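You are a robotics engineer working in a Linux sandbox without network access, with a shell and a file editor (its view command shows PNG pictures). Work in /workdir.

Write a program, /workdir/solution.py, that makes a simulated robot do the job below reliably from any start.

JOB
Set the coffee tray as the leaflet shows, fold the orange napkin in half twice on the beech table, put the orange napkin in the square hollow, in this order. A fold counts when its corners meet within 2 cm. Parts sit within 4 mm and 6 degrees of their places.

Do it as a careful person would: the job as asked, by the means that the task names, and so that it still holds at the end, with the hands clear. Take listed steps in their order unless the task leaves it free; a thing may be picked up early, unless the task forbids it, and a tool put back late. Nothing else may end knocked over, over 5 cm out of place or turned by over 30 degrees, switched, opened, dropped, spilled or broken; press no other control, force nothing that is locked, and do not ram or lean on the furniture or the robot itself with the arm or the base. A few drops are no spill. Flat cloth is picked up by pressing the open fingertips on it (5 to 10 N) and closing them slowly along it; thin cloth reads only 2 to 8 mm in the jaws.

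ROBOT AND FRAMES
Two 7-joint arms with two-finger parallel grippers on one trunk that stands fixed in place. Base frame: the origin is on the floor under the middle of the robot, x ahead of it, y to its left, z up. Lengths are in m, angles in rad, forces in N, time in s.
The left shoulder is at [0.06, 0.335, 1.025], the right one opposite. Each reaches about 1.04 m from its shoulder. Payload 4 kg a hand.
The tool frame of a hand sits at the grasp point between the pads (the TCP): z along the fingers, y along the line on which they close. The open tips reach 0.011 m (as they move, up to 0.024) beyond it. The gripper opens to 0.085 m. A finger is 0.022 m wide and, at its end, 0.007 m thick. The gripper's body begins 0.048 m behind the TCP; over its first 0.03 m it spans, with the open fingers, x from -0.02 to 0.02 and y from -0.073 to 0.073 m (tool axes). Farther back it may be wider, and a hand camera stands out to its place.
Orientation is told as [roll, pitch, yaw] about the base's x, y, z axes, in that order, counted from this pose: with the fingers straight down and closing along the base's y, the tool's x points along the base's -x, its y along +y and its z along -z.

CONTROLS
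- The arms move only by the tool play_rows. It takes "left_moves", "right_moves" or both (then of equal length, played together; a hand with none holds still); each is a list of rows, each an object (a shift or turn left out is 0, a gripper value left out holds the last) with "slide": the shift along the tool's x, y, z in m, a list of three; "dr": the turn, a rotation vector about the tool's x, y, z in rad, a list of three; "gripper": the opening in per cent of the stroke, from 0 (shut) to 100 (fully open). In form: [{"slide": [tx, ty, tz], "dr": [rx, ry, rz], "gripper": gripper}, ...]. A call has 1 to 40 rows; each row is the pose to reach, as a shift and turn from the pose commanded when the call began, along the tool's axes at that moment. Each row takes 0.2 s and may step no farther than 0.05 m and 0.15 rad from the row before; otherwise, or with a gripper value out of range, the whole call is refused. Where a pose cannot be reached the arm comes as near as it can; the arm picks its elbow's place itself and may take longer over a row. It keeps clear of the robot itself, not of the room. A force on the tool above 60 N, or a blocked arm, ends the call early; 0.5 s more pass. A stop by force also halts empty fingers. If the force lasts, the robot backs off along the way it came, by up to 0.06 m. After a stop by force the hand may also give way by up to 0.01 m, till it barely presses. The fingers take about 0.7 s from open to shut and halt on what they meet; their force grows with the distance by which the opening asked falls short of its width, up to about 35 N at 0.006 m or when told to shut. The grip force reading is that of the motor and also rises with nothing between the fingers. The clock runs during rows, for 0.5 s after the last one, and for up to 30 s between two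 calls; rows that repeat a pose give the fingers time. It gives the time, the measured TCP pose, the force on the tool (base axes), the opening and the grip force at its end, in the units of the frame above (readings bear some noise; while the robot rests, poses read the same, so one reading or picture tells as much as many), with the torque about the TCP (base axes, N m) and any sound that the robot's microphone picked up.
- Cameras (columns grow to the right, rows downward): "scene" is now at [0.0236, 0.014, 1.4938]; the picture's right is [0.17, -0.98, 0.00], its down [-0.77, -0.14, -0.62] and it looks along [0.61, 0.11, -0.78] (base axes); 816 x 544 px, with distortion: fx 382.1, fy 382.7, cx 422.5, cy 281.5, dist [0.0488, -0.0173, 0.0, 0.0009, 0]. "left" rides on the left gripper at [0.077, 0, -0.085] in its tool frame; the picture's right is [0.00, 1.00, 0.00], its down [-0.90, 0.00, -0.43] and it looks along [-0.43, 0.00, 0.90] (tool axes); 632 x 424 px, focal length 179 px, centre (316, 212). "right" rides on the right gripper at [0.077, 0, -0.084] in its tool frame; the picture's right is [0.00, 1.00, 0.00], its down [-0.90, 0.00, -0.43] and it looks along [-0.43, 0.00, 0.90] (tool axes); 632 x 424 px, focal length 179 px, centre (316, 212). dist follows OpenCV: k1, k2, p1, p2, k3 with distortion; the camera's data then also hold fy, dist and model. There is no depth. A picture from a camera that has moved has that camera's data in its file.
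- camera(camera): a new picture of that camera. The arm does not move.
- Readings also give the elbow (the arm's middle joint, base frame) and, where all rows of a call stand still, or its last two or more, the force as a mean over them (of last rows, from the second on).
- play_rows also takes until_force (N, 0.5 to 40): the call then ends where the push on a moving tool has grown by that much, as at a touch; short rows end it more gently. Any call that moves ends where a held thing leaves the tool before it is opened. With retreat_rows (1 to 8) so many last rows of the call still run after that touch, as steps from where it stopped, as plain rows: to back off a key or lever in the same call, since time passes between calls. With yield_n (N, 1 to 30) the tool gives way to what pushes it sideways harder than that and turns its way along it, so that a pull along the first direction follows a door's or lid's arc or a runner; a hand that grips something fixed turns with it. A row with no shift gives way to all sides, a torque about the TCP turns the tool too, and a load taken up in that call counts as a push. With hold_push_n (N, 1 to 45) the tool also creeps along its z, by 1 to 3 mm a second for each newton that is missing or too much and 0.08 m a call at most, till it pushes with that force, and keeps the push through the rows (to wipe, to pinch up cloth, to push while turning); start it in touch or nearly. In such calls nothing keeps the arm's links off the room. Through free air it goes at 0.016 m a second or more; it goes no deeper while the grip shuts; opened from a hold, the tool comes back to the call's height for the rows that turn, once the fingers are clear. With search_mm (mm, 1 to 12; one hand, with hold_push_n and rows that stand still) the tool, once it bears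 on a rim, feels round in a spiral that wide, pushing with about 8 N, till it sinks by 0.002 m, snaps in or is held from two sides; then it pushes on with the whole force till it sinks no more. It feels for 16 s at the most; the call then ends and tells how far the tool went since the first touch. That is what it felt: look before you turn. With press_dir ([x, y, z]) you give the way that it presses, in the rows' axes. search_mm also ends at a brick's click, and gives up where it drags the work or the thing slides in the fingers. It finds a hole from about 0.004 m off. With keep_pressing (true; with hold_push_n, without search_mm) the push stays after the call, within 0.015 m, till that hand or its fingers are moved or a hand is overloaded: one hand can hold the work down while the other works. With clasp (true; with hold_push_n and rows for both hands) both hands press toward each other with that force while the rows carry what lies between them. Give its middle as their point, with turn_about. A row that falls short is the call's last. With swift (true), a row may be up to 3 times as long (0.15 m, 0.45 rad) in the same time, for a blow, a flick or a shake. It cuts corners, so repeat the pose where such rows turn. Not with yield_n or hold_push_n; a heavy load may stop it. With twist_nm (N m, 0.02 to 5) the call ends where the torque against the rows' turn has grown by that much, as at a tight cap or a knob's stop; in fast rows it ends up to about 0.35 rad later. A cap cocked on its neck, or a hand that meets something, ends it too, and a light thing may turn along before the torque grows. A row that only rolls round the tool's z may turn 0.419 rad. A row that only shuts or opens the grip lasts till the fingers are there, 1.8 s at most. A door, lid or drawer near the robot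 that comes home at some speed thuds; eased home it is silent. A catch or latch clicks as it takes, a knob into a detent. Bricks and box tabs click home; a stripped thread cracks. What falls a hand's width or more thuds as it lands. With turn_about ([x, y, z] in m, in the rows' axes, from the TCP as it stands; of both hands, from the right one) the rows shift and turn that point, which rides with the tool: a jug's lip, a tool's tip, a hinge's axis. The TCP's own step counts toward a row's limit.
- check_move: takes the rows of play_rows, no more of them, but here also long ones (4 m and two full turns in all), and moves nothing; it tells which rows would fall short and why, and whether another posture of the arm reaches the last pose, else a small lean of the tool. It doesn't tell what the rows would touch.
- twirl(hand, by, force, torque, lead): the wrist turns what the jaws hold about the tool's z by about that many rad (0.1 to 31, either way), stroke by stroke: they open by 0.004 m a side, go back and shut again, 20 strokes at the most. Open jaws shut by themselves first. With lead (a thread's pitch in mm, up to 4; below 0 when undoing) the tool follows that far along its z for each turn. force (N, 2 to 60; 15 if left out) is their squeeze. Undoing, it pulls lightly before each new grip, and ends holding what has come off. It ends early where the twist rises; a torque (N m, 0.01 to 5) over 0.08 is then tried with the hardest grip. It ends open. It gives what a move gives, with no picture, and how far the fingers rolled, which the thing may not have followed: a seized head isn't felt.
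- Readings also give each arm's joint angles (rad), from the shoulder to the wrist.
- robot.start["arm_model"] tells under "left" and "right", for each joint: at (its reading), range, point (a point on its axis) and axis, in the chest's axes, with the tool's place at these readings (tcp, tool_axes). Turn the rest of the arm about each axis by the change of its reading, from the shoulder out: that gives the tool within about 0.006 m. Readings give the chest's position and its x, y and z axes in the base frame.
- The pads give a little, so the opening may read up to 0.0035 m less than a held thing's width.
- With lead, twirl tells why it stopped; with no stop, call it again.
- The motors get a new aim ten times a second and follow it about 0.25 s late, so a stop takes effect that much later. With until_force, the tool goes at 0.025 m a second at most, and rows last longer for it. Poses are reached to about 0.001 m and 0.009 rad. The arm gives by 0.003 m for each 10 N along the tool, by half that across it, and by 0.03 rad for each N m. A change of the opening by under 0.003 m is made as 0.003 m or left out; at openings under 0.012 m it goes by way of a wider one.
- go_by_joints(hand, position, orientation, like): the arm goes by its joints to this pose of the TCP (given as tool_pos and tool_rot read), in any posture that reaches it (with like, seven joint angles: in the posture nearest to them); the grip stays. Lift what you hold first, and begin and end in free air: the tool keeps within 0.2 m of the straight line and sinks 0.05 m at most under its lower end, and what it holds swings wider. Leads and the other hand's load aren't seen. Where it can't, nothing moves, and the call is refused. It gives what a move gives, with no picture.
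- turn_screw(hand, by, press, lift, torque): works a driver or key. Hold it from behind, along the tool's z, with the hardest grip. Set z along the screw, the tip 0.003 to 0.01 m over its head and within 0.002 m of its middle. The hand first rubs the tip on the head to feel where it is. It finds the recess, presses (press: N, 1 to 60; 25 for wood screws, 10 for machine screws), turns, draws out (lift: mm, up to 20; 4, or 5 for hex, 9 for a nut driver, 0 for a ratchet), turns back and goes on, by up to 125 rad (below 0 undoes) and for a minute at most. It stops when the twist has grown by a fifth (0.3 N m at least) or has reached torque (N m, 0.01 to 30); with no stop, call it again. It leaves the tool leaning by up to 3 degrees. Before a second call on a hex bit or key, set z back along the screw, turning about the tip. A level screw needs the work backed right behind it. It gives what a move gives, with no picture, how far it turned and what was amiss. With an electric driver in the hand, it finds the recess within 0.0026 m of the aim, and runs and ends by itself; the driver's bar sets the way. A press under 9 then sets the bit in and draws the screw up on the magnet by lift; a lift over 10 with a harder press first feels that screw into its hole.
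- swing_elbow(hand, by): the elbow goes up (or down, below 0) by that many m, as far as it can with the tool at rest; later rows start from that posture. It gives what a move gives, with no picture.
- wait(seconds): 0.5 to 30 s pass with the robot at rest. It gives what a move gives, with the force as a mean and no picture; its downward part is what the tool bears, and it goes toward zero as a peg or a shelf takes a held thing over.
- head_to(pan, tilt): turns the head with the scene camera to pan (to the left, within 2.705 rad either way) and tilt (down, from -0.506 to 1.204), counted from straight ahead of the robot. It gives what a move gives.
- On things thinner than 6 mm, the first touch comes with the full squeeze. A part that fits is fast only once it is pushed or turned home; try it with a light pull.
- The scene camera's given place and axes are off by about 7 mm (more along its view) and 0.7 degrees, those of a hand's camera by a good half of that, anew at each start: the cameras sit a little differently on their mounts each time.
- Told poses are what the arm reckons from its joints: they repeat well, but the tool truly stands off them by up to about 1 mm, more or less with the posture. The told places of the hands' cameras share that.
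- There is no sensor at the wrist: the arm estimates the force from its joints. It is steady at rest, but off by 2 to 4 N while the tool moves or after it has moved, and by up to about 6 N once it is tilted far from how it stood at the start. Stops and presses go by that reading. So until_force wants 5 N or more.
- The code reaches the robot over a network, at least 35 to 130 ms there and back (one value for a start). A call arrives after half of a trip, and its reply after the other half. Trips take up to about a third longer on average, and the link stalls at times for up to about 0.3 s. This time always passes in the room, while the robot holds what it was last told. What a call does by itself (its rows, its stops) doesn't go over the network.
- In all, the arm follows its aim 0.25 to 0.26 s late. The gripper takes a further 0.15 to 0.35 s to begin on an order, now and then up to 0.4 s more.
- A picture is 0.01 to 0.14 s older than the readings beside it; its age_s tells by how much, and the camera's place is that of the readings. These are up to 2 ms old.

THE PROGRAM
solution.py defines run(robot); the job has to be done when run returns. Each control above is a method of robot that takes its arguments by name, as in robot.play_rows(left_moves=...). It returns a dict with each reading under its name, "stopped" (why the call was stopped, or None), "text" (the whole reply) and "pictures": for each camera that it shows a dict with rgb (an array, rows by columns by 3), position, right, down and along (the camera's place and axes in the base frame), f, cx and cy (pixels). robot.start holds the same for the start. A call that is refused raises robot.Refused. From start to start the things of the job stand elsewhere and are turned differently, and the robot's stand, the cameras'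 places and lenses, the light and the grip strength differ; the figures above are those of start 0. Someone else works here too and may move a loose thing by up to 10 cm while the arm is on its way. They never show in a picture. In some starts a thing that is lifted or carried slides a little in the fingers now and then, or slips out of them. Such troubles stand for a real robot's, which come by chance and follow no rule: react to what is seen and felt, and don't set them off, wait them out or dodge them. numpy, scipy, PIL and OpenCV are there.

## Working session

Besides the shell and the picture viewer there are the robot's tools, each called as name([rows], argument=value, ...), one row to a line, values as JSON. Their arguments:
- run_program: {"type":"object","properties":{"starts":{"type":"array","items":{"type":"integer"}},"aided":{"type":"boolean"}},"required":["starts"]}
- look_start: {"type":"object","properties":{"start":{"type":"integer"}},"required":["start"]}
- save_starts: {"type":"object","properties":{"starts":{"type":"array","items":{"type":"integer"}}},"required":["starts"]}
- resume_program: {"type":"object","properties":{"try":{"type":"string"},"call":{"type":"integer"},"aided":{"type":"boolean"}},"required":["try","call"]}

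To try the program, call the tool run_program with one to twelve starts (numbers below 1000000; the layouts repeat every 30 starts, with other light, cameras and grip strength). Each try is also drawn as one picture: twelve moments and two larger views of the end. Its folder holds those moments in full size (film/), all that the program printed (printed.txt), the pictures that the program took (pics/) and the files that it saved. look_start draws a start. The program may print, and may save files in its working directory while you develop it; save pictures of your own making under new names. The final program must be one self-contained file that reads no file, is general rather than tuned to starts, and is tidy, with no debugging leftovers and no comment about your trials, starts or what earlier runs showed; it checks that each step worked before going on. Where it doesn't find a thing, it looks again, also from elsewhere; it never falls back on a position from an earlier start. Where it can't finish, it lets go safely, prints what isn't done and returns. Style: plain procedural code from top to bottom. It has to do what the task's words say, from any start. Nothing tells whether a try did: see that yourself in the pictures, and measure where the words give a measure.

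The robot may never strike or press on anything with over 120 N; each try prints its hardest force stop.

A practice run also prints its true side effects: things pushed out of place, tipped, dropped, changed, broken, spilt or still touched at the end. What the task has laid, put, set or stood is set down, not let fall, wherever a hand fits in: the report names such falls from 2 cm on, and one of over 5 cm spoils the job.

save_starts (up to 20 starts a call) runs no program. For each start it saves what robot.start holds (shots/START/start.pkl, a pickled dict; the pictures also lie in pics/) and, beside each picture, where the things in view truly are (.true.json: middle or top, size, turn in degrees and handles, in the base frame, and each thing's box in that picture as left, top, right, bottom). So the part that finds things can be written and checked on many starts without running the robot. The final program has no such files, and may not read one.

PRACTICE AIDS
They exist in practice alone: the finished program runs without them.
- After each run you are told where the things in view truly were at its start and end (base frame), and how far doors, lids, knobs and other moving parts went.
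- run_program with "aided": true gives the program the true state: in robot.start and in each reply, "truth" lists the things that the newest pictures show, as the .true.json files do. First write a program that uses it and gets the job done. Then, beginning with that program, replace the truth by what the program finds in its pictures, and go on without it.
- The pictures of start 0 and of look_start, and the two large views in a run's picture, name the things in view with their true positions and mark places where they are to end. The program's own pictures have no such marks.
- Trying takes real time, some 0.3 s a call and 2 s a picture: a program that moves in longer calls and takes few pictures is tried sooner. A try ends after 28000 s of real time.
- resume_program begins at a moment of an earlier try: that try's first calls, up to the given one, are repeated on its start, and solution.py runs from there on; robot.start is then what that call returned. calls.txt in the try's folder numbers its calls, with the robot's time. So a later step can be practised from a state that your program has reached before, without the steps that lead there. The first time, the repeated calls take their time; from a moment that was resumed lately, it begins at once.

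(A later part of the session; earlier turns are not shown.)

```bash
cd /workdir; cat src/a_core.py; cat mk.sh; cat src/x7.py; cat src/x10.py
```

```text
"""Set the coffee tray, fold the napkin in half twice and put it in the square hollow.

Once the table is found, all places are given in its frame: x runs from its front
edge to the back, y to the left and z up from its top.
"""
import contextlib
import itertools

import cv2
import numpy as np
from scipy.ndimage import map_coordinates, maximum_filter
from scipy.optimize import least_squares
from scipy.spatial import cKDTree
from scipy.spatial.transform import Rotation

HANDS = ("left", "right")
OTHER = {"left": "right", "right": "left"}
SIDE = {"left": 1.0, "right": -1.0}
UP = np.array([0.0, 0.0, 1.0])
STROKE = 0.085
WRIST_TO_TCP = 0.3095
WRIST_REACH = 0.72
CAMERA_IN_TOOL = np.array([0.077, 0.0, -0.085])

# What is known in this run: the robot, its last readings, the frame, the cameras' mounts, the things.
world = {}


# ---------------------------------------------------------------- geometry

def unit(vector):
    return vector / np.maximum(np.linalg.norm(vector, axis=-1, keepdims=True), 1e-9)


def turn(vector):
    return Rotation.from_rotvec(vector).as_matrix()


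def wrap(angle):
    return (angle + np.pi) % (2 * np.pi) - np.pi


def direction(angle):
    return np.array([np.cos(angle), np.sin(angle), 0.0])


def at_height(point, z):
    return np.array([point[0], point[1], z])


def grid(*ranges):
    return np.stack(np.meshgrid(*ranges, indexing="ij"), -1)


def tool_axes(heading, tilt, lean=None):
    """Tool axes with the camera toward heading and the fingers tilted toward lean (or heading)."""
    lean = heading if lean is None else lean
    return turn(tilt * direction(lean - np.pi / 2)) @ turn(heading * UP) @ np.diag([1.0, -1.0, -1.0])


def tip_length(opening):
    """How far the fingertips reach beyond the TCP; they swing forward as they close."""
    return 0.0243 - 0.057 + np.sqrt(0.057 ** 2 - (opening / 2 - 0.006) ** 2)


def gripper_boxes(opening):
    """The gripper as boxes (low corner, high corner) in the tool frame."""
    half, tip = opening / 2, tip_length(opening)
    boxes = [((-0.011, half, tip - 0.009), (0.011, half + 0.0075, tip)),
             ((-0.011, half, tip - 0.038), (0.011, half + 0.012, tip - 0.009)),
             ((-0.016, half, tip - 0.055), (0.016, half + 0.031, tip - 0.038))]
    for a, b in ((0.0, 0.33), (0.33, 0.67), (0.67, 1.0)):
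        inner = min(half + (0.008 - half) * t for t in (a, b))
        outer = max(half + 0.033 + (0.036 - half) * t for t in (a, b))
        boxes.append(((-0.02, inner, tip - 0.055 - 0.04 * b), (0.02, outer, tip - 0.055 - 0.04 * a)))
    boxes += [((low[0], -high[1], low[2]), (high[0], -low[1], high[2])) for low, high in boxes]
    boxes += [((-0.015, -0.025, -0.095), (0.015, 0.025, -0.046)),
              ((-0.02, -0.07, -0.098), (0.02, 0.07, -0.07)),
              ((-0.04, -0.04, -0.26), (0.04, 0.04, -0.093)),
              ((-0.057, -0.019, -0.12), (-0.03, 0.019, -0.077)),
              ((0.06, -0.018, -0.12), (0.101, 0.018, -0.079)),
              ((0.03, -0.048, -0.165), (0.085, 0.048, -0.133))]
    return np.array(boxes)


# ---------------------------------------------------------------- moving

def to_frame(point):
    return world["axes"].T @ (np.asarray(point, float) - world["origin"])


def shoulder(hand):
    return to_frame([0.06, 0.335 * SIDE[hand], 1.025])


def bearing(hand, point):
    offset = point - shoulder(hand)
    return np.arctan2(offset[1], offset[0])


def pose(hand):
    now = world["now"]
    axes = Rotation.from_euler("xyz", now[hand + "_tool_rot"]).as_matrix() @ np.diag([-1.0, 1.0, -1.0])
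    return to_frame(now[hand + "_tool_pos"]), world["axes"].T @ axes


def width(hand):
    return world["now"][hand + "_width"]


def reaches(hand, position, axes):
    return 0.29 < np.linalg.norm(position - WRIST_TO_TCP * axes[:, 2] - shoulder(hand)) < WRIST_REACH


def within_reach(hand, position, axes):
    """The axes, leaned away from the shoulder or toward it by as little as brings the position in reach."""
    hinge = direction(bearing(hand, position) - np.pi / 2)
    leaned = (turn(angle * hinge) @ axes for angle in sorted(np.arange(-30, 31) * 0.03, key=abs))
    return next((choice for choice in leaned if reaches(hand, position, choice)), axes)


def winding(hand):
    """About how far the wrist has turned the camera to the left from the far side of the hand."""
    return -SIDE[hand] * world["now"][hand + "_joint angles"][6]


def pose_numbers(hand, position, axes, wound=0.0):
    """A pose as position, lean and spin; the spin is counted the way that the wrist can turn."""
    side = np.cross(-UP, axes[:, 2])
    lean = unit(side) * np.arctan2(np.linalg.norm(side), -axes[2, 2])
    level = turn(-lean) @ axes[:, 0]
    middle = bearing(hand, position) + wound
    return np.r_[position, lean, middle + wrap(np.arctan2(level[1], level[0]) - middle)]


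def numbers_pose(numbers):
    return numbers[:3], turn(numbers[3:6]) @ tool_axes(numbers[6], 0.0)


def play(rows, **options):
    moves = {hand + "_moves": rows[hand] for hand in rows}
    world["now"] = world["robot"].play_rows(**moves, **options)
    return world["now"]["stopped"]


def move(paths, speed=0.22, opening=None, **options):
    """Lead hands together through their lists of (position, axes). Tells why it stopped, if it did."""
    poses = {hand: [pose(hand)] for hand in paths}
    last = {hand: pose_numbers(hand, *pose(hand), winding(hand)) for hand in paths}
    for goals in zip(*paths.values()):
        ends = {hand: pose_numbers(hand, *goal) for hand, goal in zip(paths, goals)}
        legs = [ends[hand] - last[hand] for hand in paths]
        count = max(max(np.linalg.norm(leg[:3]) / (0.2 * speed), (np.linalg.norm(leg[3:6]) + abs(leg[6])) / 0.14)
                    for leg in legs)
        for hand in paths:
            poses[hand] += [numbers_pose(step) for step in np.linspace(last[hand], ends[hand], int(count) + 2)[1:]]
        last = ends
    jaws = {} if opening is None else {"gripper": min(100.0, 100 * opening / STROKE)}
    for first in range(0, len(poses[hand]) - 1, 40):
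        rows = {}
        for hand in paths:
            start, frame = poses[hand][first]
            rows[hand] = [{"slide": (frame.T @ (p - start)).tolist(),
                           "dr": Rotation.from_matrix(frame.T @ axes).as_rotvec().tolist(), **jaws}
                          for p, axes in poses[hand][first + 1:first + 41]]
        if play(rows, **options):
            break
    return world["now"]["stopped"]


def shift(hands, offset, **options):
    return move({hand: [(pose(hand)[0] + offset, pose(hand)[1])] for hand in hands}, **options)


def grip(hands, openings, **options):
    rows = [{"gripper": float(np.clip(100 * opening / STROKE, 0, 100))} for opening in openings]
    return play({hand: rows for hand in hands}, **options)


def view_pose(hand, target, distance, heading=None, tilt=0.1):
    """A pose in reach from which the hand's camera sees the target clear of the fingers."""
    lean = bearing(hand, target)
    for change in sorted(np.arange(-12, 24) * 0.05, key=abs):
        axes = tool_axes(lean if heading is None else heading, tilt + change, lean)
        position = target - axes @ (CAMERA_IN_TOOL + distance * np.array([-0.15, 0.0, 0.99]))
        if reaches(hand, position, axes):
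            break
    return position, axes


# ---------------------------------------------------------------- pictures

def make_view(camera, picture):
    """A picture with its camera's data as told, in the present frame."""
    u, _, vt = np.linalg.svd(np.column_stack([picture[key] for key in ("right", "down", "along")]))
    view = {"camera": camera, "rgb": picture["rgb"],
            "position": to_frame(picture["position"]), "axes": world["axes"].T @ u @ vt,
            "focal": np.array([picture["f"], picture.get("fy", picture["f"])]),
            "centre": np.array([picture["cx"], picture["cy"]]) - 0.5, "dist": picture.get("dist")}
    if camera in HANDS:
        view["tool"], view["opening"] = pose(camera), width(camera)
    return view


def remounted(view, mount):
    return {**view, "position": view["position"] + view["axes"] @ mount[:3], "axes": view["axes"] @ turn(mount[3:])}


def project(view, points):
    local = (points - view["position"]) @ view["axes"]
    flat = local[..., :2] / np.maximum(local[..., 2:], 0.004)
    if view["dist"] is not None:
        k1, k2, p1, p2, k3 = view["dist"]
        x, y = flat[..., 0], flat[..., 1]
        r2 = np.minimum(x * x + y * y, 2.5)
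        radial = 1 + r2 * (k1 + r2 * (k2 + r2 * k3))
        flat = np.stack([x * radial + 2 * p1 * x * y + p2 * (r2 + 2 * x * x),
                         y * radial + 2 * p2 * x * y + p1 * (r2 + 2 * y * y)], -1)
    return flat * view["focal"] + view["centre"]


def sample(image, pixels):
    """Values of an image at (column, row) places; zero outside it."""
    if image.ndim == 3:
        return np.stack([sample(image[..., i], pixels) for i in range(image.shape[2])], -1)
    return map_coordinates(image, [pixels[..., 1], pixels[..., 0]], np.float32, order=1)


def prepared(view):
    """Add the tints, the colour gradients and the mask of what the hand itself doesn't hide."""
    free = np.ones(view["rgb"].shape[:2], np.uint8)
    if "tool" in view:
        position, axes = view["tool"]
        for box in gripper_boxes(view["opening"])[:-4]:
            pixels = project(view, position + grid(*box.T).reshape(-1, 3) @ axes.T)
            cv2.fillConvexPoly(free, cv2.convexHull(pixels.round().astype(np.int32)), 0)
    smooth = cv2.GaussianBlur(view["rgb"].astype(np.float32), (0, 0), 0.8).transpose(2, 0, 1)
    red, green, blue = np.log(smooth + 8)
    tint = np.dstack([red - green, green - blue, np.maximum(np.maximum(red, green), blue)])
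    red, green, blue = smooth
    colour = np.dstack([(red + green + blue) / 3, 2 * (red - green), 1.5 * (green - blue)])
    level = cv2.GaussianBlur(colour[..., 0], (0, 0), 8)[..., None] + 40
    dx, dy = (cv2.Sobel(colour, -1, *order, scale=0.125) / level for order in ((1, 0), (0, 1)))
    return {**view, "tint": tint, "dx": dx, "dy": dy, "free": cv2.erode(free, np.ones((3, 3), np.uint8))}


def snapshot(camera):
    world["now"] = world["robot"].wait(seconds=0.5)
    return make_view(camera, world["robot"].camera(camera=camera)["pictures"][camera])


def look(camera):
    return prepared(remounted(snapshot(camera), world["mount"][camera]))


def image_normals(view, points, tangents):
    pixels = project(view, points)
    along = unit(project(view, points + 0.0005 * tangents) - pixels)
    return pixels, along[..., ::-1] * [1, -1]


def edge_strength(view, pixels, normals):
    """How much more the colour changes across than along the outline at these places."""
    dx, dy = sample(view["dx"], pixels), sample(view["dy"], pixels)
    across = np.linalg.norm(dx * normals[..., :1] + dy * normals[..., 1:], axis=-1)
    along = np.linalg.norm(dy * normals[..., :1] - dx * normals[..., 1:], axis=-1)
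    return np.maximum(across - 1.5 * along, 0) * (sample(view["free"], pixels) > 0.99)


def outline_score(view, points, tangents):
    """From 0 to 1: how well outlines (the last axis but one runs along each) lie on edges."""
    pixels, normals = image_normals(view, points, tangents)
    strength = edge_strength(view, pixels, normals)
    seen = np.maximum(sample(view["free"], pixels).sum(-1), 0.4 * points.shape[-2])
    return (strength / (strength + 0.03)).sum(-1) / seen


def nearest_edges(view, points, tangents, span):
    """For each outline point: the nearby edge's pixel, its normal, and whether there is one."""
    pixels, normals = image_normals(view, points, tangents)
    steps = np.arange(-span, span + 0.1, 0.25)
    strength = edge_strength(view, pixels[:, None] + steps[:, None] * normals[:, None], normals[:, None])
    strength = cv2.GaussianBlur(strength, (7, 1), 1.5, borderType=cv2.BORDER_REPLICATE)
    peaks = strength * (strength >= maximum_filter(strength, (1, 3)))
    peaks[:, [0, -1]] = 0
    best = (peaks / (peaks + 0.05) * np.exp(-0.5 * (steps / span) ** 2)).argmax(1)
    return pixels + steps[best, None] * normals, normals, peaks[np.arange(len(best)), best] > 0.012


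def fit_outline(views, outline, place, freedom, spans=(3, 2, 1.5)):
    """Settle a body's outline on the edges of the views.

    outline(eye) gives points and tangents in the body's frame, place is (position, axes), and each
    row of freedom is a way (shift, turn) in which it may move, as large as is to be expected.
    Returns the place and the share of the visible outline that lies on edges.
    """
    def moved(amounts):
        step = amounts @ freedom
        return place[0] + step[:3], turn(step[3:]) @ place[1]

    def misses(amounts):
        position, axes = moved(amounts)
        gaps = [((project(view, position + points @ axes.T) - edges) * normals).sum(1)
                for view, points, edges, normals in matches]
        return np.concatenate(gaps + [0.5 * amounts])

    amounts = np.zeros(len(freedom))
    for span in spans:
        position, axes = moved(amounts)
        matches, seen = [], 0
        for view in views:
            points, tangents = outline(axes.T @ (view["position"] - position))
            edges, normals, found = nearest_edges(view, position + points @ axes.T, tangents @ axes.T, span)
            matches.append((view, points[found], edges[found], normals[found]))
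            seen += max(sample(view["free"], project(view, position + points @ axes.T)).sum(), 0.3 * len(points))
        amounts = least_squares(misses, amounts, loss="cauchy", f_scale=span / 3).x
    return moved(amounts), (np.abs(misses(amounts)[:-len(amounts)]) < 1.0).sum() / seen


# ---------------------------------------------------------------- the hand cameras' mounts

def matched_rays(views):
    """Features seen in two of the views: the views' numbers and both rays in camera axes."""
    sift = cv2.SIFT_create(2500, contrastThreshold=0.015, enable_precise_upscale=True)
    features = []
    for view in views:
        keys, marks = sift.detectAndCompute(cv2.cvtColor(view["rgb"], cv2.COLOR_RGB2GRAY), prepared(view)["free"])
        flat = (np.array([key.pt for key in keys]) - view["centre"]) / view["focal"]
        features.append((np.c_[flat, np.ones(len(flat))], np.sqrt(marks / marks.sum(1, keepdims=True))))
    pairs = []
    for i, j in itertools.combinations(range(len(views)), 2):
        for best, second in cv2.BFMatcher().knnMatch(features[i][1], features[j][1], k=2):
            if best.distance < 0.8 * second.distance:
                pairs.append((i, j, features[i][0][best.queryIdx], features[j][0][best.trainIdx]))
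    return [np.array(column) for column in zip(*pairs)]


def pad_edges(view):
    """The two edges of each open pad that stand out against the room, with the way off the pad."""
    position, axes = view["tool"]
    tip, edges = tip_length(view["opening"]), []
    for y in np.array([-1, 1]) * (view["opening"] / 2 + 0.0003):
        edges += [((x, y, tip), (1, 0, 0), (0, 0, 1)) for x in np.linspace(-0.008, 0.009, 14)]
        edges += [((-0.011, y, tip - z), (0, 0, 1), (-1, 0, 0)) for z in np.linspace(0.004, 0.032, 14)]
    points, tangents, outward = np.array(edges, float).transpose(1, 0, 2) @ axes.T
    return position + points, tangents, outward


def find_mount(views):
    """How a camera truly sits on its hand, from features of the room and from its own fingers."""
    first, second, rays_a, rays_b = matched_rays(views)
    places, frames = (np.array([view[key] for view in views]) for key in ("position", "axes"))
    blend = {**views[-1], "rgb": np.mean([view["rgb"] for view in views], 0)}
    points, tangents, outward = pad_edges(blend)

    def ray_gaps(mount):
        axes, eyes = frames @ turn(mount[3:]), places + frames @ mount[:3]
        a, b = np.einsum("nij,nj->ni", axes[first], rays_a), np.einsum("nij,nj->ni", axes[second], rays_b)
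        plane_a, plane_b = np.cross(eyes[second] - eyes[first], a), np.cross(eyes[second] - eyes[first], b)
        slopes = np.c_[np.einsum("nji,nj->ni", axes[second], plane_a)[:, :2],
                       np.einsum("nji,nj->ni", axes[first], plane_b)[:, :2]]
        return blend["focal"][0] * (plane_a * b).sum(1) / np.maximum(np.linalg.norm(slopes, axis=1), 1e-9)

    def all_gaps(mount):
        pads = ((project(remounted(blend, mount), points) - edges) * normals).sum(1)[found]
        return np.r_[ray_gaps(mount)[good], np.tile(pads, 4)]

    mount = np.zeros(6)
    for limit in (10, 3):
        good = np.abs(ray_gaps(mount)) < limit
        mount = least_squares(lambda m: np.r_[ray_gaps(m)[good], m / 0.01], mount,
                              loss="cauchy", f_scale=limit / 3, x_scale=0.01).x
    near, far = np.arange(-0.003, 0.0031, 0.0005), np.arange(-0.012, 0.0121, 0.0005)
    offsets = grid(near, near, far).reshape(-1, 1, 3) @ blend["tool"][1].T
    grey, view = np.log(blend["rgb"].mean(2) + 20), remounted(blend, mount)
    outside, inside = (sample(grey, project(view, points + offsets + step * outward)) for step in (0.0015, -0.0015))
    mount[:3] -= blend["axes"].T @ offsets[np.minimum(outside - inside, 0.6).sum(1).argmax(), 0]
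    blend = {**prepared(blend), "free": np.ones(grey.shape)}
    for limit in (3, 1.5):
        good = np.abs(ray_gaps(mount)) < limit
        edges, normals, found = nearest_edges(remounted(blend, mount), points, tangents, limit)
        mount = least_squares(all_gaps, mount, loss="cauchy", f_scale=limit / 3, x_scale=0.01).x
    return mount, good.sum() > 80 and found.mean() > 0.7
#!/bin/bash
# mk.sh [extra files]: practice build;  mk.sh final: the plain program
cd /workdir
if [ "$1" = final ]; then cat src/[a-w]_*.py | grep -v 'world\["score"\]' > solution.py; else cat src/[a-w]_*.py "$@" src/z_dev.py > solution.py; fi
python3 -c "import ast;ast.parse(open('solution.py').read())" && wc -l solution.py


TRACE = 'lift_by_tip lift_by_edge pinch stretch draw_out near_corners scoop turn_over fold_once fold_again put_napkin rest_both'.split()
V = {}
def true_corners(): return np.array([to_frame(c) for c in TRUTH['orange napkin']['own_corners']]) * 1000
def result(tag, *extra):
    c = true_corners()[world.get('order', [0, 1, 2, 3])]
    log('RESULT', tag, c[0].round().astype(int).tolist(), *[(a - b).round().astype(int).tolist() for a, b in ((c[1], c[0]), (c[2], c[3]), (c[3], c[0]))], 'max %d' % max(np.linalg.norm(a - b) for a in c for b in c), 'top %d' % (1000 * TRUTH['orange napkin']['top_z'] - 740), *[(1000 * e).round().astype(int).tolist() for e in extra])
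def late(): return time.time() - T0 > 2400
def run(robot):
    world.clear()
    world.update(robot=robot, now=robot.start, axes=LEVEL, origin=TABLE_HEIGHT * UP, set={}, heap=np.zeros((0, 3)))
    survey(); k = int(os.getcwd().split('start')[-1]) if 'start' in os.getcwd() else layout(robot)
    k = STARTS.index(k) if k in STARTS else k
    keep = {n: world[n] for n in SECTIONS if n in world}; pts = []
    for n in SECTIONS: world[n] = seat(n), LEVEL; pts.append(placed(world[n], SURFACES[n]))
    world.update(keep); world['heap'] = np.vstack(pts)
    V.update(variant(k)); log('RESULT', V)
    for rep in range(6):
        rest_both(); log(world['now']['left_joint angles'], world['now']['right_joint angles'])
        world.pop('order', None)
        corners = spread_napkin()
        if not corners: return
        c = true_corners(); near = np.argsort(c[:, 0]); tr, tl = sorted(near[:2], key=lambda i: c[i, 1]); br, bl = sorted(near[2:], key=lambda i: c[i, 1])
        world['order'] = [bl, tl, tr, br]
        log('RESULT spread', c[world['order']].round().astype(int).tolist(), [(1000 * corners[h][:2]).round().tolist() for h in HANDS])
        outline = fold_napkin(corners)
        if outline is not None and put_napkin(outline): outline = settle_napkin()
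        else: log('RESULT failed'); draw_out(); continue
        if time.time() - T0 > 1900: return
        c = corners_of(outline)[0]
        if not pinch(plan_pinch({'right': c[0] * 0.8 + c[2] * 0.2}, {'right': 0.8}), (0.025, 0.03)): return
        draw_out()
STARTS = [0, 1, 5, 6, 8, 10, 11, 13, 14, 19, 22, 26]
def variant(k): return dict(skew=[1, 0][k % 2], gap=[0.02, 0.036][k // 2 % 2], sweep=[0.035, 0.05, 0.05][k // 4], low=[0.008, 0.008, 0.005][k // 4], bite=0.029)


TRACE = 'fold_once fold_again put_napkin reach_under clamp let_slide smooth_corners settle_napkin'.split()
V = dict(skew=0, gap=0.02, sweep=0.05, low=0.005, bite=0.027, iron=0.004, push=0.018, inset=0.011, inner=0.016, flat=1.15)
def result(*a): pass
def late(): return False
def run(robot):
    world.clear()
    world.update(robot=robot, now=robot.start, axes=LEVEL, origin=np.array([0.478, {0: 0.13, 10: 0.23, 19: 0.08, 11: 0.18}[layout(robot)], 0.74]), set={}, heap=np.zeros((0, 3)))
    world['tray'] = np.array([0.202, -0.3, 0.0]), LEVEL; world['blue tray'] = np.array([0.2, 0.33, 0.0]), LEVEL; pts = []
    for n in SECTIONS: world[n] = seat(n), LEVEL
    G = globals(); _play = play
    def p(*a, **k):
        r = _play(*a, **k); log('      J', *[np.round(world['now'][h + '_joint angles'], 1).tolist() for h in a[0]]); return r
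    G['play'] = p; G['look'] = lambda h: None; G['holding'] = lambda: list(HANDS); G['width'] = lambda h: 0.002
    _ru = reach_under
    def ru(hand, y, lean):
        for l in ((-0.9, -0.75, -0.55, -0.3) if hand == 'left' else ()):
            for pitch in (0.9, 1.35):
                start, frame = pose(hand); a = pose_numbers(hand, start, frame, winding(hand))
                b, c = pose_numbers(hand, *edge_pose(edge_axes(l, 0.9), -0.042, y, 0.04)), pose_numbers(hand, *edge_pose(edge_axes(l, pitch), 0, y, -0.006))
                rows = [{"slide": (frame.T @ (q - start)).tolist(), "dr": Rotation.from_matrix(frame.T @ ax).as_rotvec().tolist()} for q, ax in map(numbers_pose, np.r_[np.linspace(a, b, 16)[1:], np.linspace(b, c, 6)[1:]])]
                log('CHECK', l, pitch, robot.check_move(left_moves=rows)['text'][:300])
        _ru(hand, y, lean)
    G['reach_under'] = ru
    def box(x0, x1, y0, y1): G['napkin_outline'] = lambda *a: rectangle(np.array([x1 - x0, y1 - y0]), 0.0015)[0] + [(x0 + x1) / 2, (y0 + y1) / 2, 0]
    box(0.05, 0.34, -0.14, 0.15); c = near_corners(see_napkin()); smooth_corners(c); see_napkin()
    fold_once(c); box(0.0, 0.14, -0.14, 0.15); fold_again(); box(0.0, 0.15, -0.145, 0.01)
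    put_napkin(see_folded(in_lane(0.07, -0.08, 0.0), "left")); box(0.085, 0.235, -0.375, -0.225); settle_napkin(); rest_both()
```

```bash
cd /workdir; cat src/c_parts.py; cat src/w_run.py; cat src/z_dev.py; cat tmp/kin.sh tmp/res.sh
```

```text
# ---------------------------------------------------------------- getting about

TRAVEL_HEIGHT = 0.145
# The hands keep to the front half of the table, clear of the leaflet.
WORK_DEPTH = 0.38
REST_JOINTS = [-0.35, 0.3, 0.0, 1.7, 0.0, 1.0, 0.4]


def rest_pose(hand):
    return at_height(shoulder(hand) + 0.46 * direction(0.35 * SIDE[hand]), 0.26), tool_axes(0.0, 0.2)


def route(hand, position, axes):
    """The way to a pose over all that stands on the table."""
    here, turned = pose(hand)
    return [(at_height(here, max(here[2], TRAVEL_HEIGHT)), turned),
            (at_height(position, max(position[2], TRAVEL_HEIGHT)), axes), (position, axes)]


def make_room(hand, point):
    """Send the other hand to its rest if it is near where this one is to work."""
    other = OTHER[hand]
    here = pose(other)[0]
    if (here[1] - point[1]) * SIDE[other] < 0.36 and np.linalg.norm(here - rest_pose(other)[0]) > 0.02:
        move({other: route(other, *rest_pose(other))})


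def rest_both():
    """Bring both hands to their rest, and unwind an arm that gets there in a twisted posture."""
    move({hand: route(hand, *rest_pose(hand)) for hand in HANDS}, opening=STROKE)
    for hand in HANDS:
        if np.abs(np.subtract(world["now"][hand + "_joint angles"], REST_JOINTS)).max() > 1.2:
            position, axes = rest_pose(hand)
            angles = Rotation.from_matrix(world["axes"] @ axes @ np.diag([-1.0, 1.0, -1.0])).as_euler("xyz")
            with contextlib.suppress(world["robot"].Refused):
                world["now"] = world["robot"].go_by_joints(
                    hand=hand, position=(world["origin"] + world["axes"] @ position).tolist(),
                    orientation=angles.tolist(), like=REST_JOINTS)


def travel(hand, position, axes):
    make_room(hand, position)
    if np.linalg.norm(pose(hand)[0] - position) > 0.002 or np.abs(pose(hand)[1] - axes).max() > 0.02:
        rise, *rest = route(hand, position, axes)
        if rise[0][2] > pose(hand)[0][2] + 0.01:
            move({hand: [rise]})
        move({hand: rest}, opening=STROKE)


def nearer_hand(point):
    return min(HANDS, key=lambda hand: np.linalg.norm(point - shoulder(hand)))


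def look_at(point, distance=0.3, hand=None):
    hand = hand or nearer_hand(point)
    travel(hand, *view_pose(hand, point, distance))
    return look(hand)


def survey():
    """Find the table, learn how the hand cameras sit, and find the trays, the napkin and the parts."""
    robot = world["robot"]
    pan, tilt = robot.start["head pan, tilt"]
    for offset in (0.0, 0.6, -0.6, 1.2, -1.2):
        world["now"] = robot.head_to(pan=pan + offset, tilt=tilt)
        if find_table(prepared(snapshot("scene"))):
            break
    else:
        return False
    shots = {hand: [] for hand in HANDS}
    targets = {hand: np.array([0.18, 0.26 * SIDE[hand], 0.0]) for hand in HANDS}
    sense = {hand: np.sign(winding(hand)) for hand in HANDS}
    for distance in (0.3, 0.35):
        for heading, tilt in ((2.7, 0.1), (1.9, 0.45), (1.1, 0.0), (0.2, 0.2), (-0.6, 0.45)):
            move({hand: [view_pose(hand, target, distance, bearing(hand, target) + sense[hand] * heading, tilt)]
                  for hand, target in targets.items()}, opening=STROKE)
            for hand in HANDS:
                shots[hand].append(snapshot(hand))
        mounts = {hand: find_mount(shots[hand]) for hand in HANDS}
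        if all(sure for _, sure in mounts.values()):
            break
    world["mount"] = {hand: mounts[hand][0] for hand in HANDS}
    views = {hand: [prepared(remounted(shot, world["mount"][hand])) for shot in shots[hand][-4:]] for hand in HANDS}
    world["table tint"] = {hand: table_tint(views[hand]) for hand in HANDS}
    settle_table(views["left"] + views["right"])
    return take_stock(views["left"][1:] + views["right"][1:])


def take_stock(views):
    """Find the trays, the napkin and the loose parts; look again, also from elsewhere, for what is missing."""
    for x, y in ((0.2, 0.25), (0.12, 0.2), (0.3, 0.36), (None, None)):
        if views and find_tray(views, "tray") and find_tray(views, "blue tray"):
            find_heap(views)
            for name in [name for name in SECTIONS if name not in world["set"]]:
                place, score = find_part(views, name)
                if score > 0.33:
                    world[name] = place
            return True
        if x is not None:
            views = [look_at(np.array([x, y * SIDE[hand], 0.0])) for hand in HANDS]
    return False


def peek_position(target, axes, height):
    """Where the TCP is at this height when its camera sees the target past what the fingers hold."""
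    start = target - 0.066 * axes[:, 0]
    return start + (height - start[2]) / axes[2, 2] * axes[:, 2]


def two_looks(hand, target, axes):
    """Two close views of a place, from side by side."""
    views = []
    for side in (-0.045, 0.045):
        position = peek_position(target, axes, TRAVEL_HEIGHT) + side * axes[:, 1]
        travel(hand, position, within_reach(hand, position, axes))
        views.append(look(hand))
    return views


def search_for(name, near):
    """Look for a part near a place, then all over the table, and see from close by how it lies."""
    world.pop(name, None)
    places = grid([0.12, 0.33], [-0.4, -0.15, 0.1, 0.35], [0.0]).reshape(-1, 3)
    for point in [at_height(near, 0.0)] + sorted(places, key=lambda place: np.linalg.norm(place - near)):
        views = [look_at(point, 0.27)]
        place, score = find_fallen(views, name, [seat(name), *likely_spots(views, name, 3)])
        if score > 0.3:
            middle = placed(place, part_middle(name))
            hand = nearer_hand(middle)
            views = two_looks(hand, middle, view_pose(hand, middle, 0.22)[1])
            place, score = find_fallen(views, name, [seat(name), at_height(middle, ground_height(middle))])
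            if score > 0.33:
                world[name] = place
                return True
    return False


# ---------------------------------------------------------------- setting the tray

# Where an upright part is held: height on its axis, how far the fingertips go past that, and its width there.
HOLDS = {"holder": (0.029, 0.013, 0.057), "cup": (0.038, 0.007, 0.047), "dome": (0.032, 0.006, 0.014),
         "tumbler": (0.062, 0.018, 0.05), "dish": (0.026, 0.011, 0.059), "sweet": (0.014, 0.005, 0.038),
         "lid": (0.027, 0.008, 0.016)}
JAW_ROOM = 0.015


def hold_of(name):
    if world[name][1][2, 2] > 0.8:
        return HOLDS[name]
    return 1.2 * part_middle(name)[2], 0.006, 2 * SECTIONS[name][:, 0].max()


def obstacles(*but):
    """Points on the tops of the table, the trays, the heaped napkin and the parts."""
    ground = table_grid(0.008, 0.0).reshape(-1, 3)
    ground[:, 2] = ground_height(ground)
    rim = placed(world["blue tray"], rectangle(BLUE_TRAY_SIZE - 0.004)[0] + 0.014 * UP)
    parts = [placed(world[name], SURFACES[name]) for name in SECTIONS if name in world and name not in but]
    return np.vstack([ground, rim, world["heap"], *parts])


def around(point, cloud):
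    return cloud[np.linalg.norm(cloud - point, axis=1) < 0.25]


def clearance(position, axes, opening, cloud, enough=0.01):
    """The least gap between the gripper and the points, up to what is enough."""
    local = (cloud - position) @ axes
    boxes = gripper_boxes(opening)
    local = local[((local > boxes.min((0, 1)) - enough) & (local < boxes.max((0, 1)) + enough)).all(1), None]
    return np.maximum(boxes[:, 0] - local, local - boxes[:, 1]).max(-1).min(initial=enough)


def merit_of(hand, position, axes, opening, cloud):
    """How good a pose is to work in: in reach, clear of things, little twisted and leaning away from the shoulder."""
    ahead = direction(bearing(hand, position))
    twist = pose_numbers(hand, position, axes)[6] - bearing(hand, position)
    if abs(twist) > 2.7 or not all(reaches(hand, at_height(position, z), axes) for z in (position[2], TRAVEL_HEIGHT)):
        return -np.inf
    gap, lean = clearance(position, axes, opening, cloud), at_height(axes[:, 2], 0.0)
    awry = np.linalg.norm(lean) * (np.linalg.norm(lean) - lean @ ahead)
    return 400 * min(gap, 0.004) + 100 * gap - 0.1 * twist ** 2 - 3 * awry


def grasp(name, place, axes):
    """The TCP's position for holding the part at this place, and the part's place in the tool frame."""
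    height, depth, span = hold_of(name)
    position = placed(place, height * UP) - (tip_length(span) - depth) * axes[:, 2]
    return position, ((place[0] - position) @ axes, axes.T @ place[1])


def put_position(name, held, spot, axes):
    """The TCP's position at which the held part touches down on the spot."""
    return resting(name, spot, axes @ held[1])[0] - axes @ held[0]


def plan_carry(hand, name, goal):
    """How the hand best takes a level part to the goal: (hand, goal, axes to pick, axes to put), and its merit."""
    cloud = obstacles(name, SEATS[name][0])
    spots = world[name][0], goal + 0.016 * UP * (name == "sweet")
    clouds, plans = [around(spot, cloud) for spot in spots], []
    for tilt in np.arange(0.0, 0.75, 0.07):
        ends = []
        for spot, near in zip(spots, clouds):
            choices = [tool_axes(bearing(hand, spot) + twist, tilt) for twist in np.arange(-1.6, 2.1, 0.1)]
            ends.append(best_of((axes, merit_of(hand, grasp(name, (spot, LEVEL), axes)[0], axes,
                                                HOLDS[name][2] + JAW_ROOM, near)) for axes in choices))
        plans.append(((hand, goal, ends[0][0], ends[1][0]), ends[0][1] + ends[1][1] - 0.5 * tilt - 4 * tilt ** 2))
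    return best_of(plans)


def plan_righting(hand, name, goal):
    """Like plan_carry, for a tilted or fallen part that is to be set down as nearly upright as can be."""
    cloud, opening, axis = obstacles(name), hold_of(name)[2] + JAW_ROOM, world[name][1][:, 2]
    near, picks = around(world[name][0], cloud) - 0.002 * UP, []
    for offset, tilt, side in itertools.product(np.arange(-0.8, 0.9, 0.4), np.arange(0.05, 1.1, 0.125), (-1, 1)):
        along = tool_axes(bearing(hand, world[name][0]) + offset, tilt)[:, 2]
        across = side * unit(np.cross(along, axis))
        axes = np.column_stack([np.cross(across, along), across, along])
        merit = merit_of(hand, grasp(name, world[name], axes)[0], axes, opening, near)
        picks.append((axes, merit - 2 * np.arccos(-along @ axis) - tilt ** 2 + 0.3 * side))
    pick_axes, pick_merit = best_of(picks)
    held = grasp(name, world[name], pick_axes)[1]
    needed = np.arctan2(held[1][0, 2], -held[1][2, 2])
    near, puts = around(goal, cloud) - 0.004 * UP, []
    for most, heading in itertools.product((0.65, 0.8, 0.95, 1.1), np.arange(0, 2 * np.pi, 0.2)):
        axes = tool_axes(heading, np.clip(needed, -most, most))
        merit = merit_of(hand, put_position(name, held, goal, axes), axes, opening, near)
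        puts.append((axes, merit - 3 * max(abs(needed) - most, 0.0)))
    put_axes, put_merit = best_of(puts)
    return (hand, goal, pick_axes, put_axes), pick_merit + put_merit


def relay_spot(name):
    """A free and flat place, off the table's edge, that both hands reach well."""
    spots = grid(np.arange(0.1, 0.3, 0.015), np.arange(-0.4, 0.4, 0.015), [0.0]).reshape(-1, 3)
    spots[:, 2] = ground_height(spots)
    cloud, merits = obstacles(name), []
    for spot in spots:
        gaps = np.linalg.norm((cloud - spot)[:, :2], axis=1) - np.clip(cloud[:, 2], 0.01, 0.03)
        room = gaps[np.abs(cloud[:, 2] - spot[2]) > 0.002].min()
        strain = np.clip([np.linalg.norm(spot - shoulder(hand)) for hand in HANDS], 0.76, 0.9).sum()
        merits.append(10 * min(room, 0.04) - strain - 0.2 * np.linalg.norm(spot - [0.2, -0.1, 0.0]))
    return spots[np.argmax(merits)]


def holds(hand):
    return abs(width(hand) - world["grip view"]["opening"]) < 0.004


def has_slid(name, view):
    """Whether the held part's edges have left the places that they had in the picture when it was gripped."""
    before = world["grip view"]
    place = placed(before["tool"], world["held"][0]), before["tool"][1] @ world["held"][1]
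    points, tangents = part_outline(name, (before["position"] - place[0]) @ place[1])
    outline = placed(place, points), tangents @ place[1].T
    edges, normals, clear = nearest_edges(before, *outline, 3)
    now, _, found = nearest_edges({**view, "position": before["position"], "axes": before["axes"]}, *outline, 3)
    clear &= edge_strength(before, edges, normals) > 0.03
    world["score"] = (clear & found & (np.linalg.norm(now - edges, axis=1) < 1.1)).sum() / clear.sum()
    return (clear & found & (np.linalg.norm(now - edges, axis=1) < 1.1)).sum() < 0.5 * clear.sum()


def pick(hand, name, axes):
    """Look at the part from close by and grip it, unless it has been moved. Tells whether it is held."""
    top = at_height(placed(world[name], part_middle(name)), placed(world[name], SURFACES[name])[:, 2].max())
    upright = axes if axes[2, 2] < -0.85 else tool_axes(pose_numbers(hand, top, axes)[6], 0.5, bearing(hand, top))
    position = peek_position(top, upright, max(top[2] + 0.06, 0.115))
    travel(hand, position, within_reach(hand, position, upright))
    place, score = find_part([look(hand)], name)
    if score < 0.3 or np.linalg.norm(place[0] - world[name][0]) > 0.008:
        return False
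    world[name] = place
    span = hold_of(name)[2]
    position = grasp(name, place, axes)[0]
    move({hand: [(at_height(position, pose(hand)[0][2]), axes), (at_height(position, top[2] + 0.035), axes)]},
         opening=span + JAW_ROOM)
    move({hand: [(position, axes)]}, speed=0.05, until_force=10)
    if np.linalg.norm(pose(hand)[0] - position) < 0.007:
        grip([hand], np.linspace(span + JAW_ROOM, span - 0.01, 4))
    if abs(width(hand) - span + 0.001) > 0.005:
        let_go(hand, span + JAW_ROOM)
        return False
    world["grip view"] = look(hand)
    position, axes = pose(hand)
    world["held"] = (place[0] - position) @ axes * [1, 0, 1], axes.T @ place[1]
    return True


def let_go(hand, opening):
    grip([hand], np.linspace(width(hand), opening, 4)[1:])
    shift([hand], max(TRAVEL_HEIGHT - pose(hand)[0][2], 0.04) * UP, speed=0.12)


def low_way(hand, start, goal, cloud, room):
    """The shares and places of a short way that goes round what is tall and keeps off the table's edge."""
    shares = np.linspace(0, 1, int(np.linalg.norm(goal - start) / 0.02) + 3)[:, None]
    bulge = np.sqrt(shares * (1 - shares)) * np.cross(UP, goal - start)
    tall = cKDTree(np.vstack([cloud[cloud[:, 2] > 0.02], shoulder(hand)])[:, :2])
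    ways = []
    for first, last in itertools.product(np.arange(-8, 9) / 4, repeat=2):
        way = start + shares * (goal - start) + (first + shares * (last - first)) * bulge
        toll = 1 + 12 * (tall.query(way[:, :2])[0] < room) + 30 * ((way[:, 0] < 0.075) | (way[:, 0] > WORK_DEPTH))
        toll += 15 * (np.linalg.norm(way - shoulder(hand), axis=1) > 0.86)
        ways.append((way, -np.linalg.norm(np.diff(way, axis=0), axis=1) @ (toll[1:] + toll[:-1])))
    return zip(shares, best_of(ways)[0])


def carry(hand, name, goal, axes):
    """Bring the TCP over the goal, with the held part no higher than need be. Tells whether it is still held."""
    height, depth, span = HOLDS[name]
    margin = SECTIONS[name][:, 1].max() - height + depth
    cloud, radius = obstacles(name), SECTIONS[name][:, 0].max()
    first, last = pose_numbers(hand, *pose(hand), winding(hand)), pose_numbers(hand, goal, axes)
    way = []
    for share, position in low_way(hand, first[:3], goal, cloud, radius + 0.02):
        turned = within_reach(hand, position, numbers_pose(first + share * (last - first))[1])
        body = position + placed(world["held"], SURFACES[name]) @ turned.T
        near = around(position, cloud)
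        ground = near[cKDTree(body[:, :2]).query(near[:, :2])[0] < 0.007, 2].max(initial=0.0)
        position[2] += ground + np.clip(margin, 0.012, 0.023) - body[:, 2].min()
        while clearance(position, turned, span, near) < 0.006:
            position[2] += 0.004
        way.append((position, turned))
    heights = maximum_filter([position[2] for position, _ in way], 3)
    heights[[0, -1]] = np.maximum(heights[[0, -1]], [first[2], goal[2]])
    way = [(at_height(position, z), turned) for (position, turned), z in zip(way, heights)]
    return not move({hand: way[:1] + way}, speed=0.2) and holds(hand)


def see_tray(views):
    """Measure the coffee tray anew; what has been set on it goes along."""
    place, share = fit_outline(views, tray_outline, world["tray"], SLIDE_AND_SPIN, (5, 3, 2, 1.5))
    if share < 0.4:
        turned = [(world["tray"][0], turn(angle * UP) @ world["tray"][1]) for angle in np.arange(-0.15, 0.16, 0.03)]
        place, _ = best_of(best_shift(views[0], lambda eye: [column[::4] for column in tray_outline(eye)],
                                      place, 0.1, 0.0025) for place in turned)
        place, share = fit_outline(views, tray_outline, place, SLIDE_AND_SPIN, (5, 3, 2, 1.5))
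    world["score"] = share
    if share > 0.35:
        world["tray"] = place
        for name, foot in world["set"].items():
            world[name] = placed(place, foot), LEVEL
    return share > 0.35


def see_seat(view, name):
    base = SEATS[name][0]
    if not see_tray([view]):
        return False
    if base != "tray":
        rim = SECTIONS[base][:, 1].max() - 0.012
        world[base], _ = fit_outline([view], lambda eye: part_outline(base, eye, rim), world[base], SLIDE, (2, 1.5))
    return True


def lower(hand, position, axes, sink):
    """Lower the hand to a position, slowly over the last stretch. Tells how far short of it something stopped it."""
    over = at_height(position, pose(hand)[0][2]), axes
    move({hand: [over, over]}, speed=0.1)
    if over[0][2] < position[2] + sink + 0.008 or not move({hand: [(position + (sink + 0.005) * UP, axes)]},
                                                           speed=0.05, until_force=8):
        move({hand: [(position, axes)]}, speed=0.01, until_force=7)
    return pose(hand)[0][2] - position[2]


def put_in_seat(hand, name, axes):
    """Look at the seat past the held part and lower the part into it, trying beside it if it meets a rim."""
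    sink = SEATS[name][2]
    height = put_position(name, world["held"], seat(name), axes)[2] + sink + 0.015
    if not carry(hand, name, peek_position(seat(name) + sink * UP, axes, height), axes):
        return False
    view = look(hand)
    if not see_seat(view, name) or has_slid(name, view):
        return False
    # The fingers don't fit into the dish, so the sweet is let go when they are just over its rim.
    fingertips = HOLDS[name][0] - HOLDS[name][1] - 0.01 * abs(axes[2, 0])
    spare = max(sink - fingertips, 0.0) * (name == "sweet")
    position = put_position(name, world["held"], seat(name) + spare * UP, axes)
    if carry(hand, name, position, axes):
        for offset in np.vstack([np.zeros(3), 0.0022 * ring(6)[[0, 3, 1, 4, 2, 5]]]):
            if lower(hand, position + offset, axes, sink - spare) < 0.0035:
                return holds(hand)
            shift([hand], 0.006 * UP)
            if not holds(hand) or has_slid(name, look(hand)):
                break
    return False


def see_seated(hand, name, axes):
    """See from two sides how the part has come to sit."""
    views = two_looks(hand, seat(name) + 0.03 * UP, axes)
    see_tray(views)
    freedom, hidden = (SLIDE, -1.0) if name == "sweet" else (ANY_WAY, SEATS[name][2])
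    world[name], score = settle_part(views, name, (seat(name), LEVEL), freedom, hidden)
    world["score"] = world[name][0] - seat(name), world[name][1][:2, 2], score
    if score < 0.25:
        del world[name]


def is_home(name):
    """Whether the part was last seen level in its seat; from then on it is known by its place on the tray."""
    offset = placed(world[name], 2 * part_middle(name)) - 2 * part_middle(name) - seat(name)
    if np.hypot(*offset[:2]) < 0.005 and abs(offset[2]) < 0.0045 and world[name][1][2, 2] > np.cos(0.1):
        world[name] = seat(name) + at_height(offset, 0.0) / 2, LEVEL
        world["set"][name] = (world[name][0] - world["tray"][0]) @ world["tray"][1]
    return name in world["set"]


def plan_move(name):
    """Straight to the seat if one hand can do that, else to a free spot between the hands."""
    foot, axes = world[name]
    if axes[2, 2] < 0.997:
        spot = relay_spot(name)
        return best_of(plan_righting(hand, name, spot) for hand in HANDS)
    plan, merit = plan_carry(nearer_hand(seat(name)), name, seat(name))
    if merit > 3.5 or np.linalg.norm(foot - shoulder(plan[0])) < 0.8:
        if np.ptp(ground_height(foot + SECTIONS[name][1, 0] * ring(16))) == 0:
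            return plan, merit
    return plan_carry(nearer_hand(foot), name, relay_spot(name))


def set_part(name):
    """Bring a part to its seat; find it again and stand it up if it gets away. Tells whether it sits there."""
    near = world["blue tray"][0]
    for _ in range(14):
        if name not in world and not search_for(name, near):
            return False
        if is_home(name):
            return True
        (hand, goal, pick_axes, put_axes), merit = plan_move(name)
        if merit == -np.inf:
            return False
        make_room(hand, goal)
        (near, lay), opening = world[name], hold_of(name)[2] + JAW_ROOM
        if not pick(hand, name, pick_axes):
            del world[name]
            continue
        if np.array_equal(goal, seat(name)):
            if put_in_seat(hand, name, put_axes):
                let_go(hand, opening)
                see_seated(hand, name, put_axes)
                near = seat(name)
                continue
            goal = relay_spot(name)
        position = put_position(name, world["held"], goal - 0.001 * UP, put_axes)
        if holds(hand) and carry(hand, name, position, put_axes):
            lower(hand, position, put_axes, 0.002)
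        world[name], near = (goal, LEVEL), pose(hand)[0]
        if not holds(hand) or lay[2, 2] < 0.9:
            del world[name]
        let_go(hand, opening)
    return False


def run(robot):
    world.clear()
    world.update(robot=robot, now=robot.start, axes=LEVEL, origin=TABLE_HEIGHT * UP, set={}, heap=np.zeros((0, 3)))
    survey()
    for name in SECTIONS:
        if not set_part(name):
            print("Not done:", name)
            return


# ---- practice only
import pickle, time, functools, traceback
np.set_printoptions(suppress=True, linewidth=250, precision=4)
REC = []; TRUTH = {}; DEPTH = [0]; T0 = time.time(); NPIC = [0]
NAMES={'holder':'copper cup holder','cup':'porcelain cup','dome':'copper dome','tumbler':'teal tumbler','dish':'brass sweet dish','sweet':'pink sweet','lid':'brass dish lid','tray':'walnut coffee tray','blue tray':'blue cup tray'}
def log(*a):
    with open('log.txt', 'a') as f: print(' ' * DEPTH[0], *a, file=f)
def brief(x):
    if isinstance(x, np.ndarray):
        if x.shape == (3, 3): return 'R(h%.2f t%.2f)' % (np.arctan2(x[1, 0], x[0, 0]), np.arccos(min(1, abs(x[2, 2]))))
        return str(x.round(4).tolist()) if x.size <= 12 else f'<{x.shape}>'
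    if isinstance(x, dict): return '<view>' if 'rgb' in x else '{' + ', '.join(f'{k}:{brief(v)}' for k, v in x.items()) + '}'
    if isinstance(x, (list, tuple)): return '(' + ', '.join(brief(v) for v in x[:8]) + ')'
    if isinstance(x, (float, np.floating)): return '%.4f' % x
    return str(x)
class Spy:
    def __init__(s, r): s.r = r; s.start = r.start; s.Refused = r.Refused; s.keep('start', {}, r.start)
    def keep(s, n, kw, out):
        o = dict(out); o['pictures'] = {c: {**p, 'rgb': cv2.imencode('.png', p['rgb'])[1]} for c, p in (out.get('pictures') or {}).items()}
        REC.append(1)
        with open('rec.pkl', 'ab') as f: pickle.dump((n, kw, o), f)
        for t in out.get('truth') or []:
            old = TRUTH.get(t['name']); TRUTH[t['name']] = t
            if t['name'] in NAMES.values() and 'origin' in world and (old is None or np.abs(np.subtract(old['centre'], t['centre'])).max() > 0.0005 or old['tilt'] != t['tilt']):
                log('   TRUE', t['name'], to_frame(t['centre'])[:2], 'foot %.3f' % (t['foot_top_z'][0] - 0.74), 'tilt', t['tilt'], 'yaw', t['yaw'])
            if 'napkin' in t['name'] and 'origin' in world and (old is None or np.abs(np.subtract(old['own_corners'], t['own_corners'])).max() > 0.002):
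                log('   TRUE napkin', [(to_frame(c) * 1000).round().astype(int).tolist() for c in t['own_corners']], t.get('lies_open'), 'top %.3f' % (t['top_z'] - 0.74), {k: v for k, v in t.items() if k not in ('name','centre','corners','top_z','own_corners','lies_open','box')})
    def __getattr__(s, n):
        def call(**kw):
            out = getattr(s.r, n)(**kw)
            if n == 'camera': log(f'#{len(REC)} cam', kw['camera'])
            elif n != 'wait' and 'clock' in out:
                hs = [h for h in HANDS if h + '_moves' in kw]; old = world['now']; world['now'] = out; txt = []
                for h in hs:
                    p, A = pose(h); world['now'] = old; p0, A0 = pose(h); world['now'] = out
                    miss = np.linalg.norm(p0 + A0 @ kw[h + '_moves'][-1].get('slide', [0, 0, 0]) - p)
                    txt.append(f"{h[0].upper()}{len(kw[h + '_moves'])} {(p * 1000).round(1).tolist()} {brief(A)} F{np.round(out[h + '_ft_force']).astype(int).tolist()} w{out[h + '_width'] * 1000:.1f}" + (f' MISS{miss * 1000:.0f}' if miss > 0.004 else ''))
                world['now'] = old
                extra = [l for l in out['text'].split('\n') if not l.startswith(('left_', 'right_', 'chest', 'head', 'clock')) and l.strip() and 'joints allow' not in l]
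                log(f"#{len(REC)} t{out['clock']:.0f}/{time.time() - T0:.0f}", n if n != 'play_rows' else '', *txt, ' '.join(extra)[:260])
            s.keep(n, kw, out)
            return out
        return call
def traced(f):
    @functools.wraps(f)
    def g(*a, **k):
        quiet = f.__name__.startswith(('find_', 'see_', 'plan_', 'relay', 'has_'))
        if not quiet: log('>', f.__name__, brief(a), brief(k) if k else '')
        world.pop('score', None); DEPTH[0] += 1
        if not quiet:
            with open('worlds.pkl', 'ab') as fh: pickle.dump((len(REC), f.__name__, {k: v for k, v in world.items() if k not in ('robot', 'now')}), fh)
        out = f(*a, **k); DEPTH[0] -= 1
        name = next((x for x in a if isinstance(x, str) and x in NAMES), None)
        log('<', f.__name__, name or '', brief(out), brief(world.pop('score', '')), brief(world[name]) if name in world and quiet else '')
        return out
    return g
for _n in 'find_table find_mount take_stock find_tray find_part set_part plan_carry relay_spot pick put_in_seat see_tray see_seat lower see_seated find_fallen search_for plan_righting has_slid'.split() + globals().get('TRACE', []):
    if _n in globals(): globals()[_n] = traced(globals()[_n])
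import os
SIG = {(0.5321, 0.5318, 0.4581, -0.0395): 0, (0.4877, 0.4111, 0.3763, -0.0158): 1, (0.557, 0.4305, 0.4473, -0.1064): 2, (0.454, -0.07, 0.4972, -0.5646): 3, (0.4483, 0.4238, 0.5316, -0.1119): 4, (0.3026, 0.7392, 0.4592, -0.0259): 5, (0.5453, 0.4393, 0.536, -0.0886): 6, (0.4837, 0.3988, 0.3735, -0.0432): 7, (0.4726, 0.3909, 0.4577, -0.0445): 8, (0.4383, 0.4483, 0.5377, -0.0792): 9, (0.4758, 0.5836, 0.3759, -0.0078): 10, (0.436, 0.5259, 0.3764, 0.0143): 11, (0.4613, 0.4244, 0.376, 0.0011): 12, (0.4925, 0.3036, 0.5251, -0.1391): 13, (0.4586, 0.4407, 0.4561, -0.0567): 14, (0.4638, 0.4221, 0.376, -0.0069): 15, (0.4807, 0.533, 0.4547, -0.0653): 16, (0.4822, 0.4008, 0.3738, -0.0413): 17, (0.5636, 0.4211, 0.4557, -0.0604): 18, (0.541, 0.4205, 0.445, -0.1151): 19, (0.316, 0.7266, 0.4545, -0.0708): 20, (0.5723, 0.4314, 0.3749, -0.0295): 21, (0.456, 0.2956, 0.4529, -0.0807): 22, (0.4974, 0.4645, 0.4567, -0.0538): 23, (0.4939, 0.4715, 0.4508, -0.0891): 24, (0.3042, 0.7347, 0.4524, -0.0825): 25, (0.4972, 0.5655, 0.3755, 0.0183): 26, (0.5086, 0.3667, 0.3749, -0.0309): 27, (0.5183, 0.4683, 0.3761, -0.0107): 28, (0.4942, 0.4519, 0.3751, -0.0297): 29}
def layout(robot): return SIG[min(SIG, key=lambda k: np.abs(np.subtract(k, list(robot.start['left_tool_pos'][:2]) + list(robot.start['right_tool_pos'][:2]))).sum())]
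_run = run
def run(robot):
    log(os.getcwd(), layout(robot))
    try: _run(Spy(robot))
    except Exception: log(traceback.format_exc()); print(traceback.format_exc()[-600:])
    print('real', round(time.time() - T0), 'clock', world['now']['clock'])
for d in runs/$1_start*; do echo == $d; grep -v TRUE $d/log.txt | sed -n '/> fold_again/,$p' | sed -e ':a;N;$!ba;s/\n  *J / J/g' | sed 's/ F\[[^]]*\]//g;s/ t[0-9]*\/[0-9]* //;s/hand out of reach, approached as far as the arm can//;s/ (1 is at the shoulder)//g' | grep "${2:-.}" | cut -c1-300; done
for d in $(ls -d runs/$1_start* | sort -V); do echo "== ${d#runs/}"; awk '/^ *#[0-9]+/{match($0,/#[0-9]+/); k=substr($0,RSTART,RLENGTH)} /> lift_by_tip/{m=m "1"} /> lift_by_edge/{m=m "2"} /> turn_over/{m=m "T"} /RESULT|Error/{print k, m, $0; m=""}' $d/log.txt | sed 's/  *RESULT//; s/, /,/g; s/: division by zero//' | cut -c1-150; done
```

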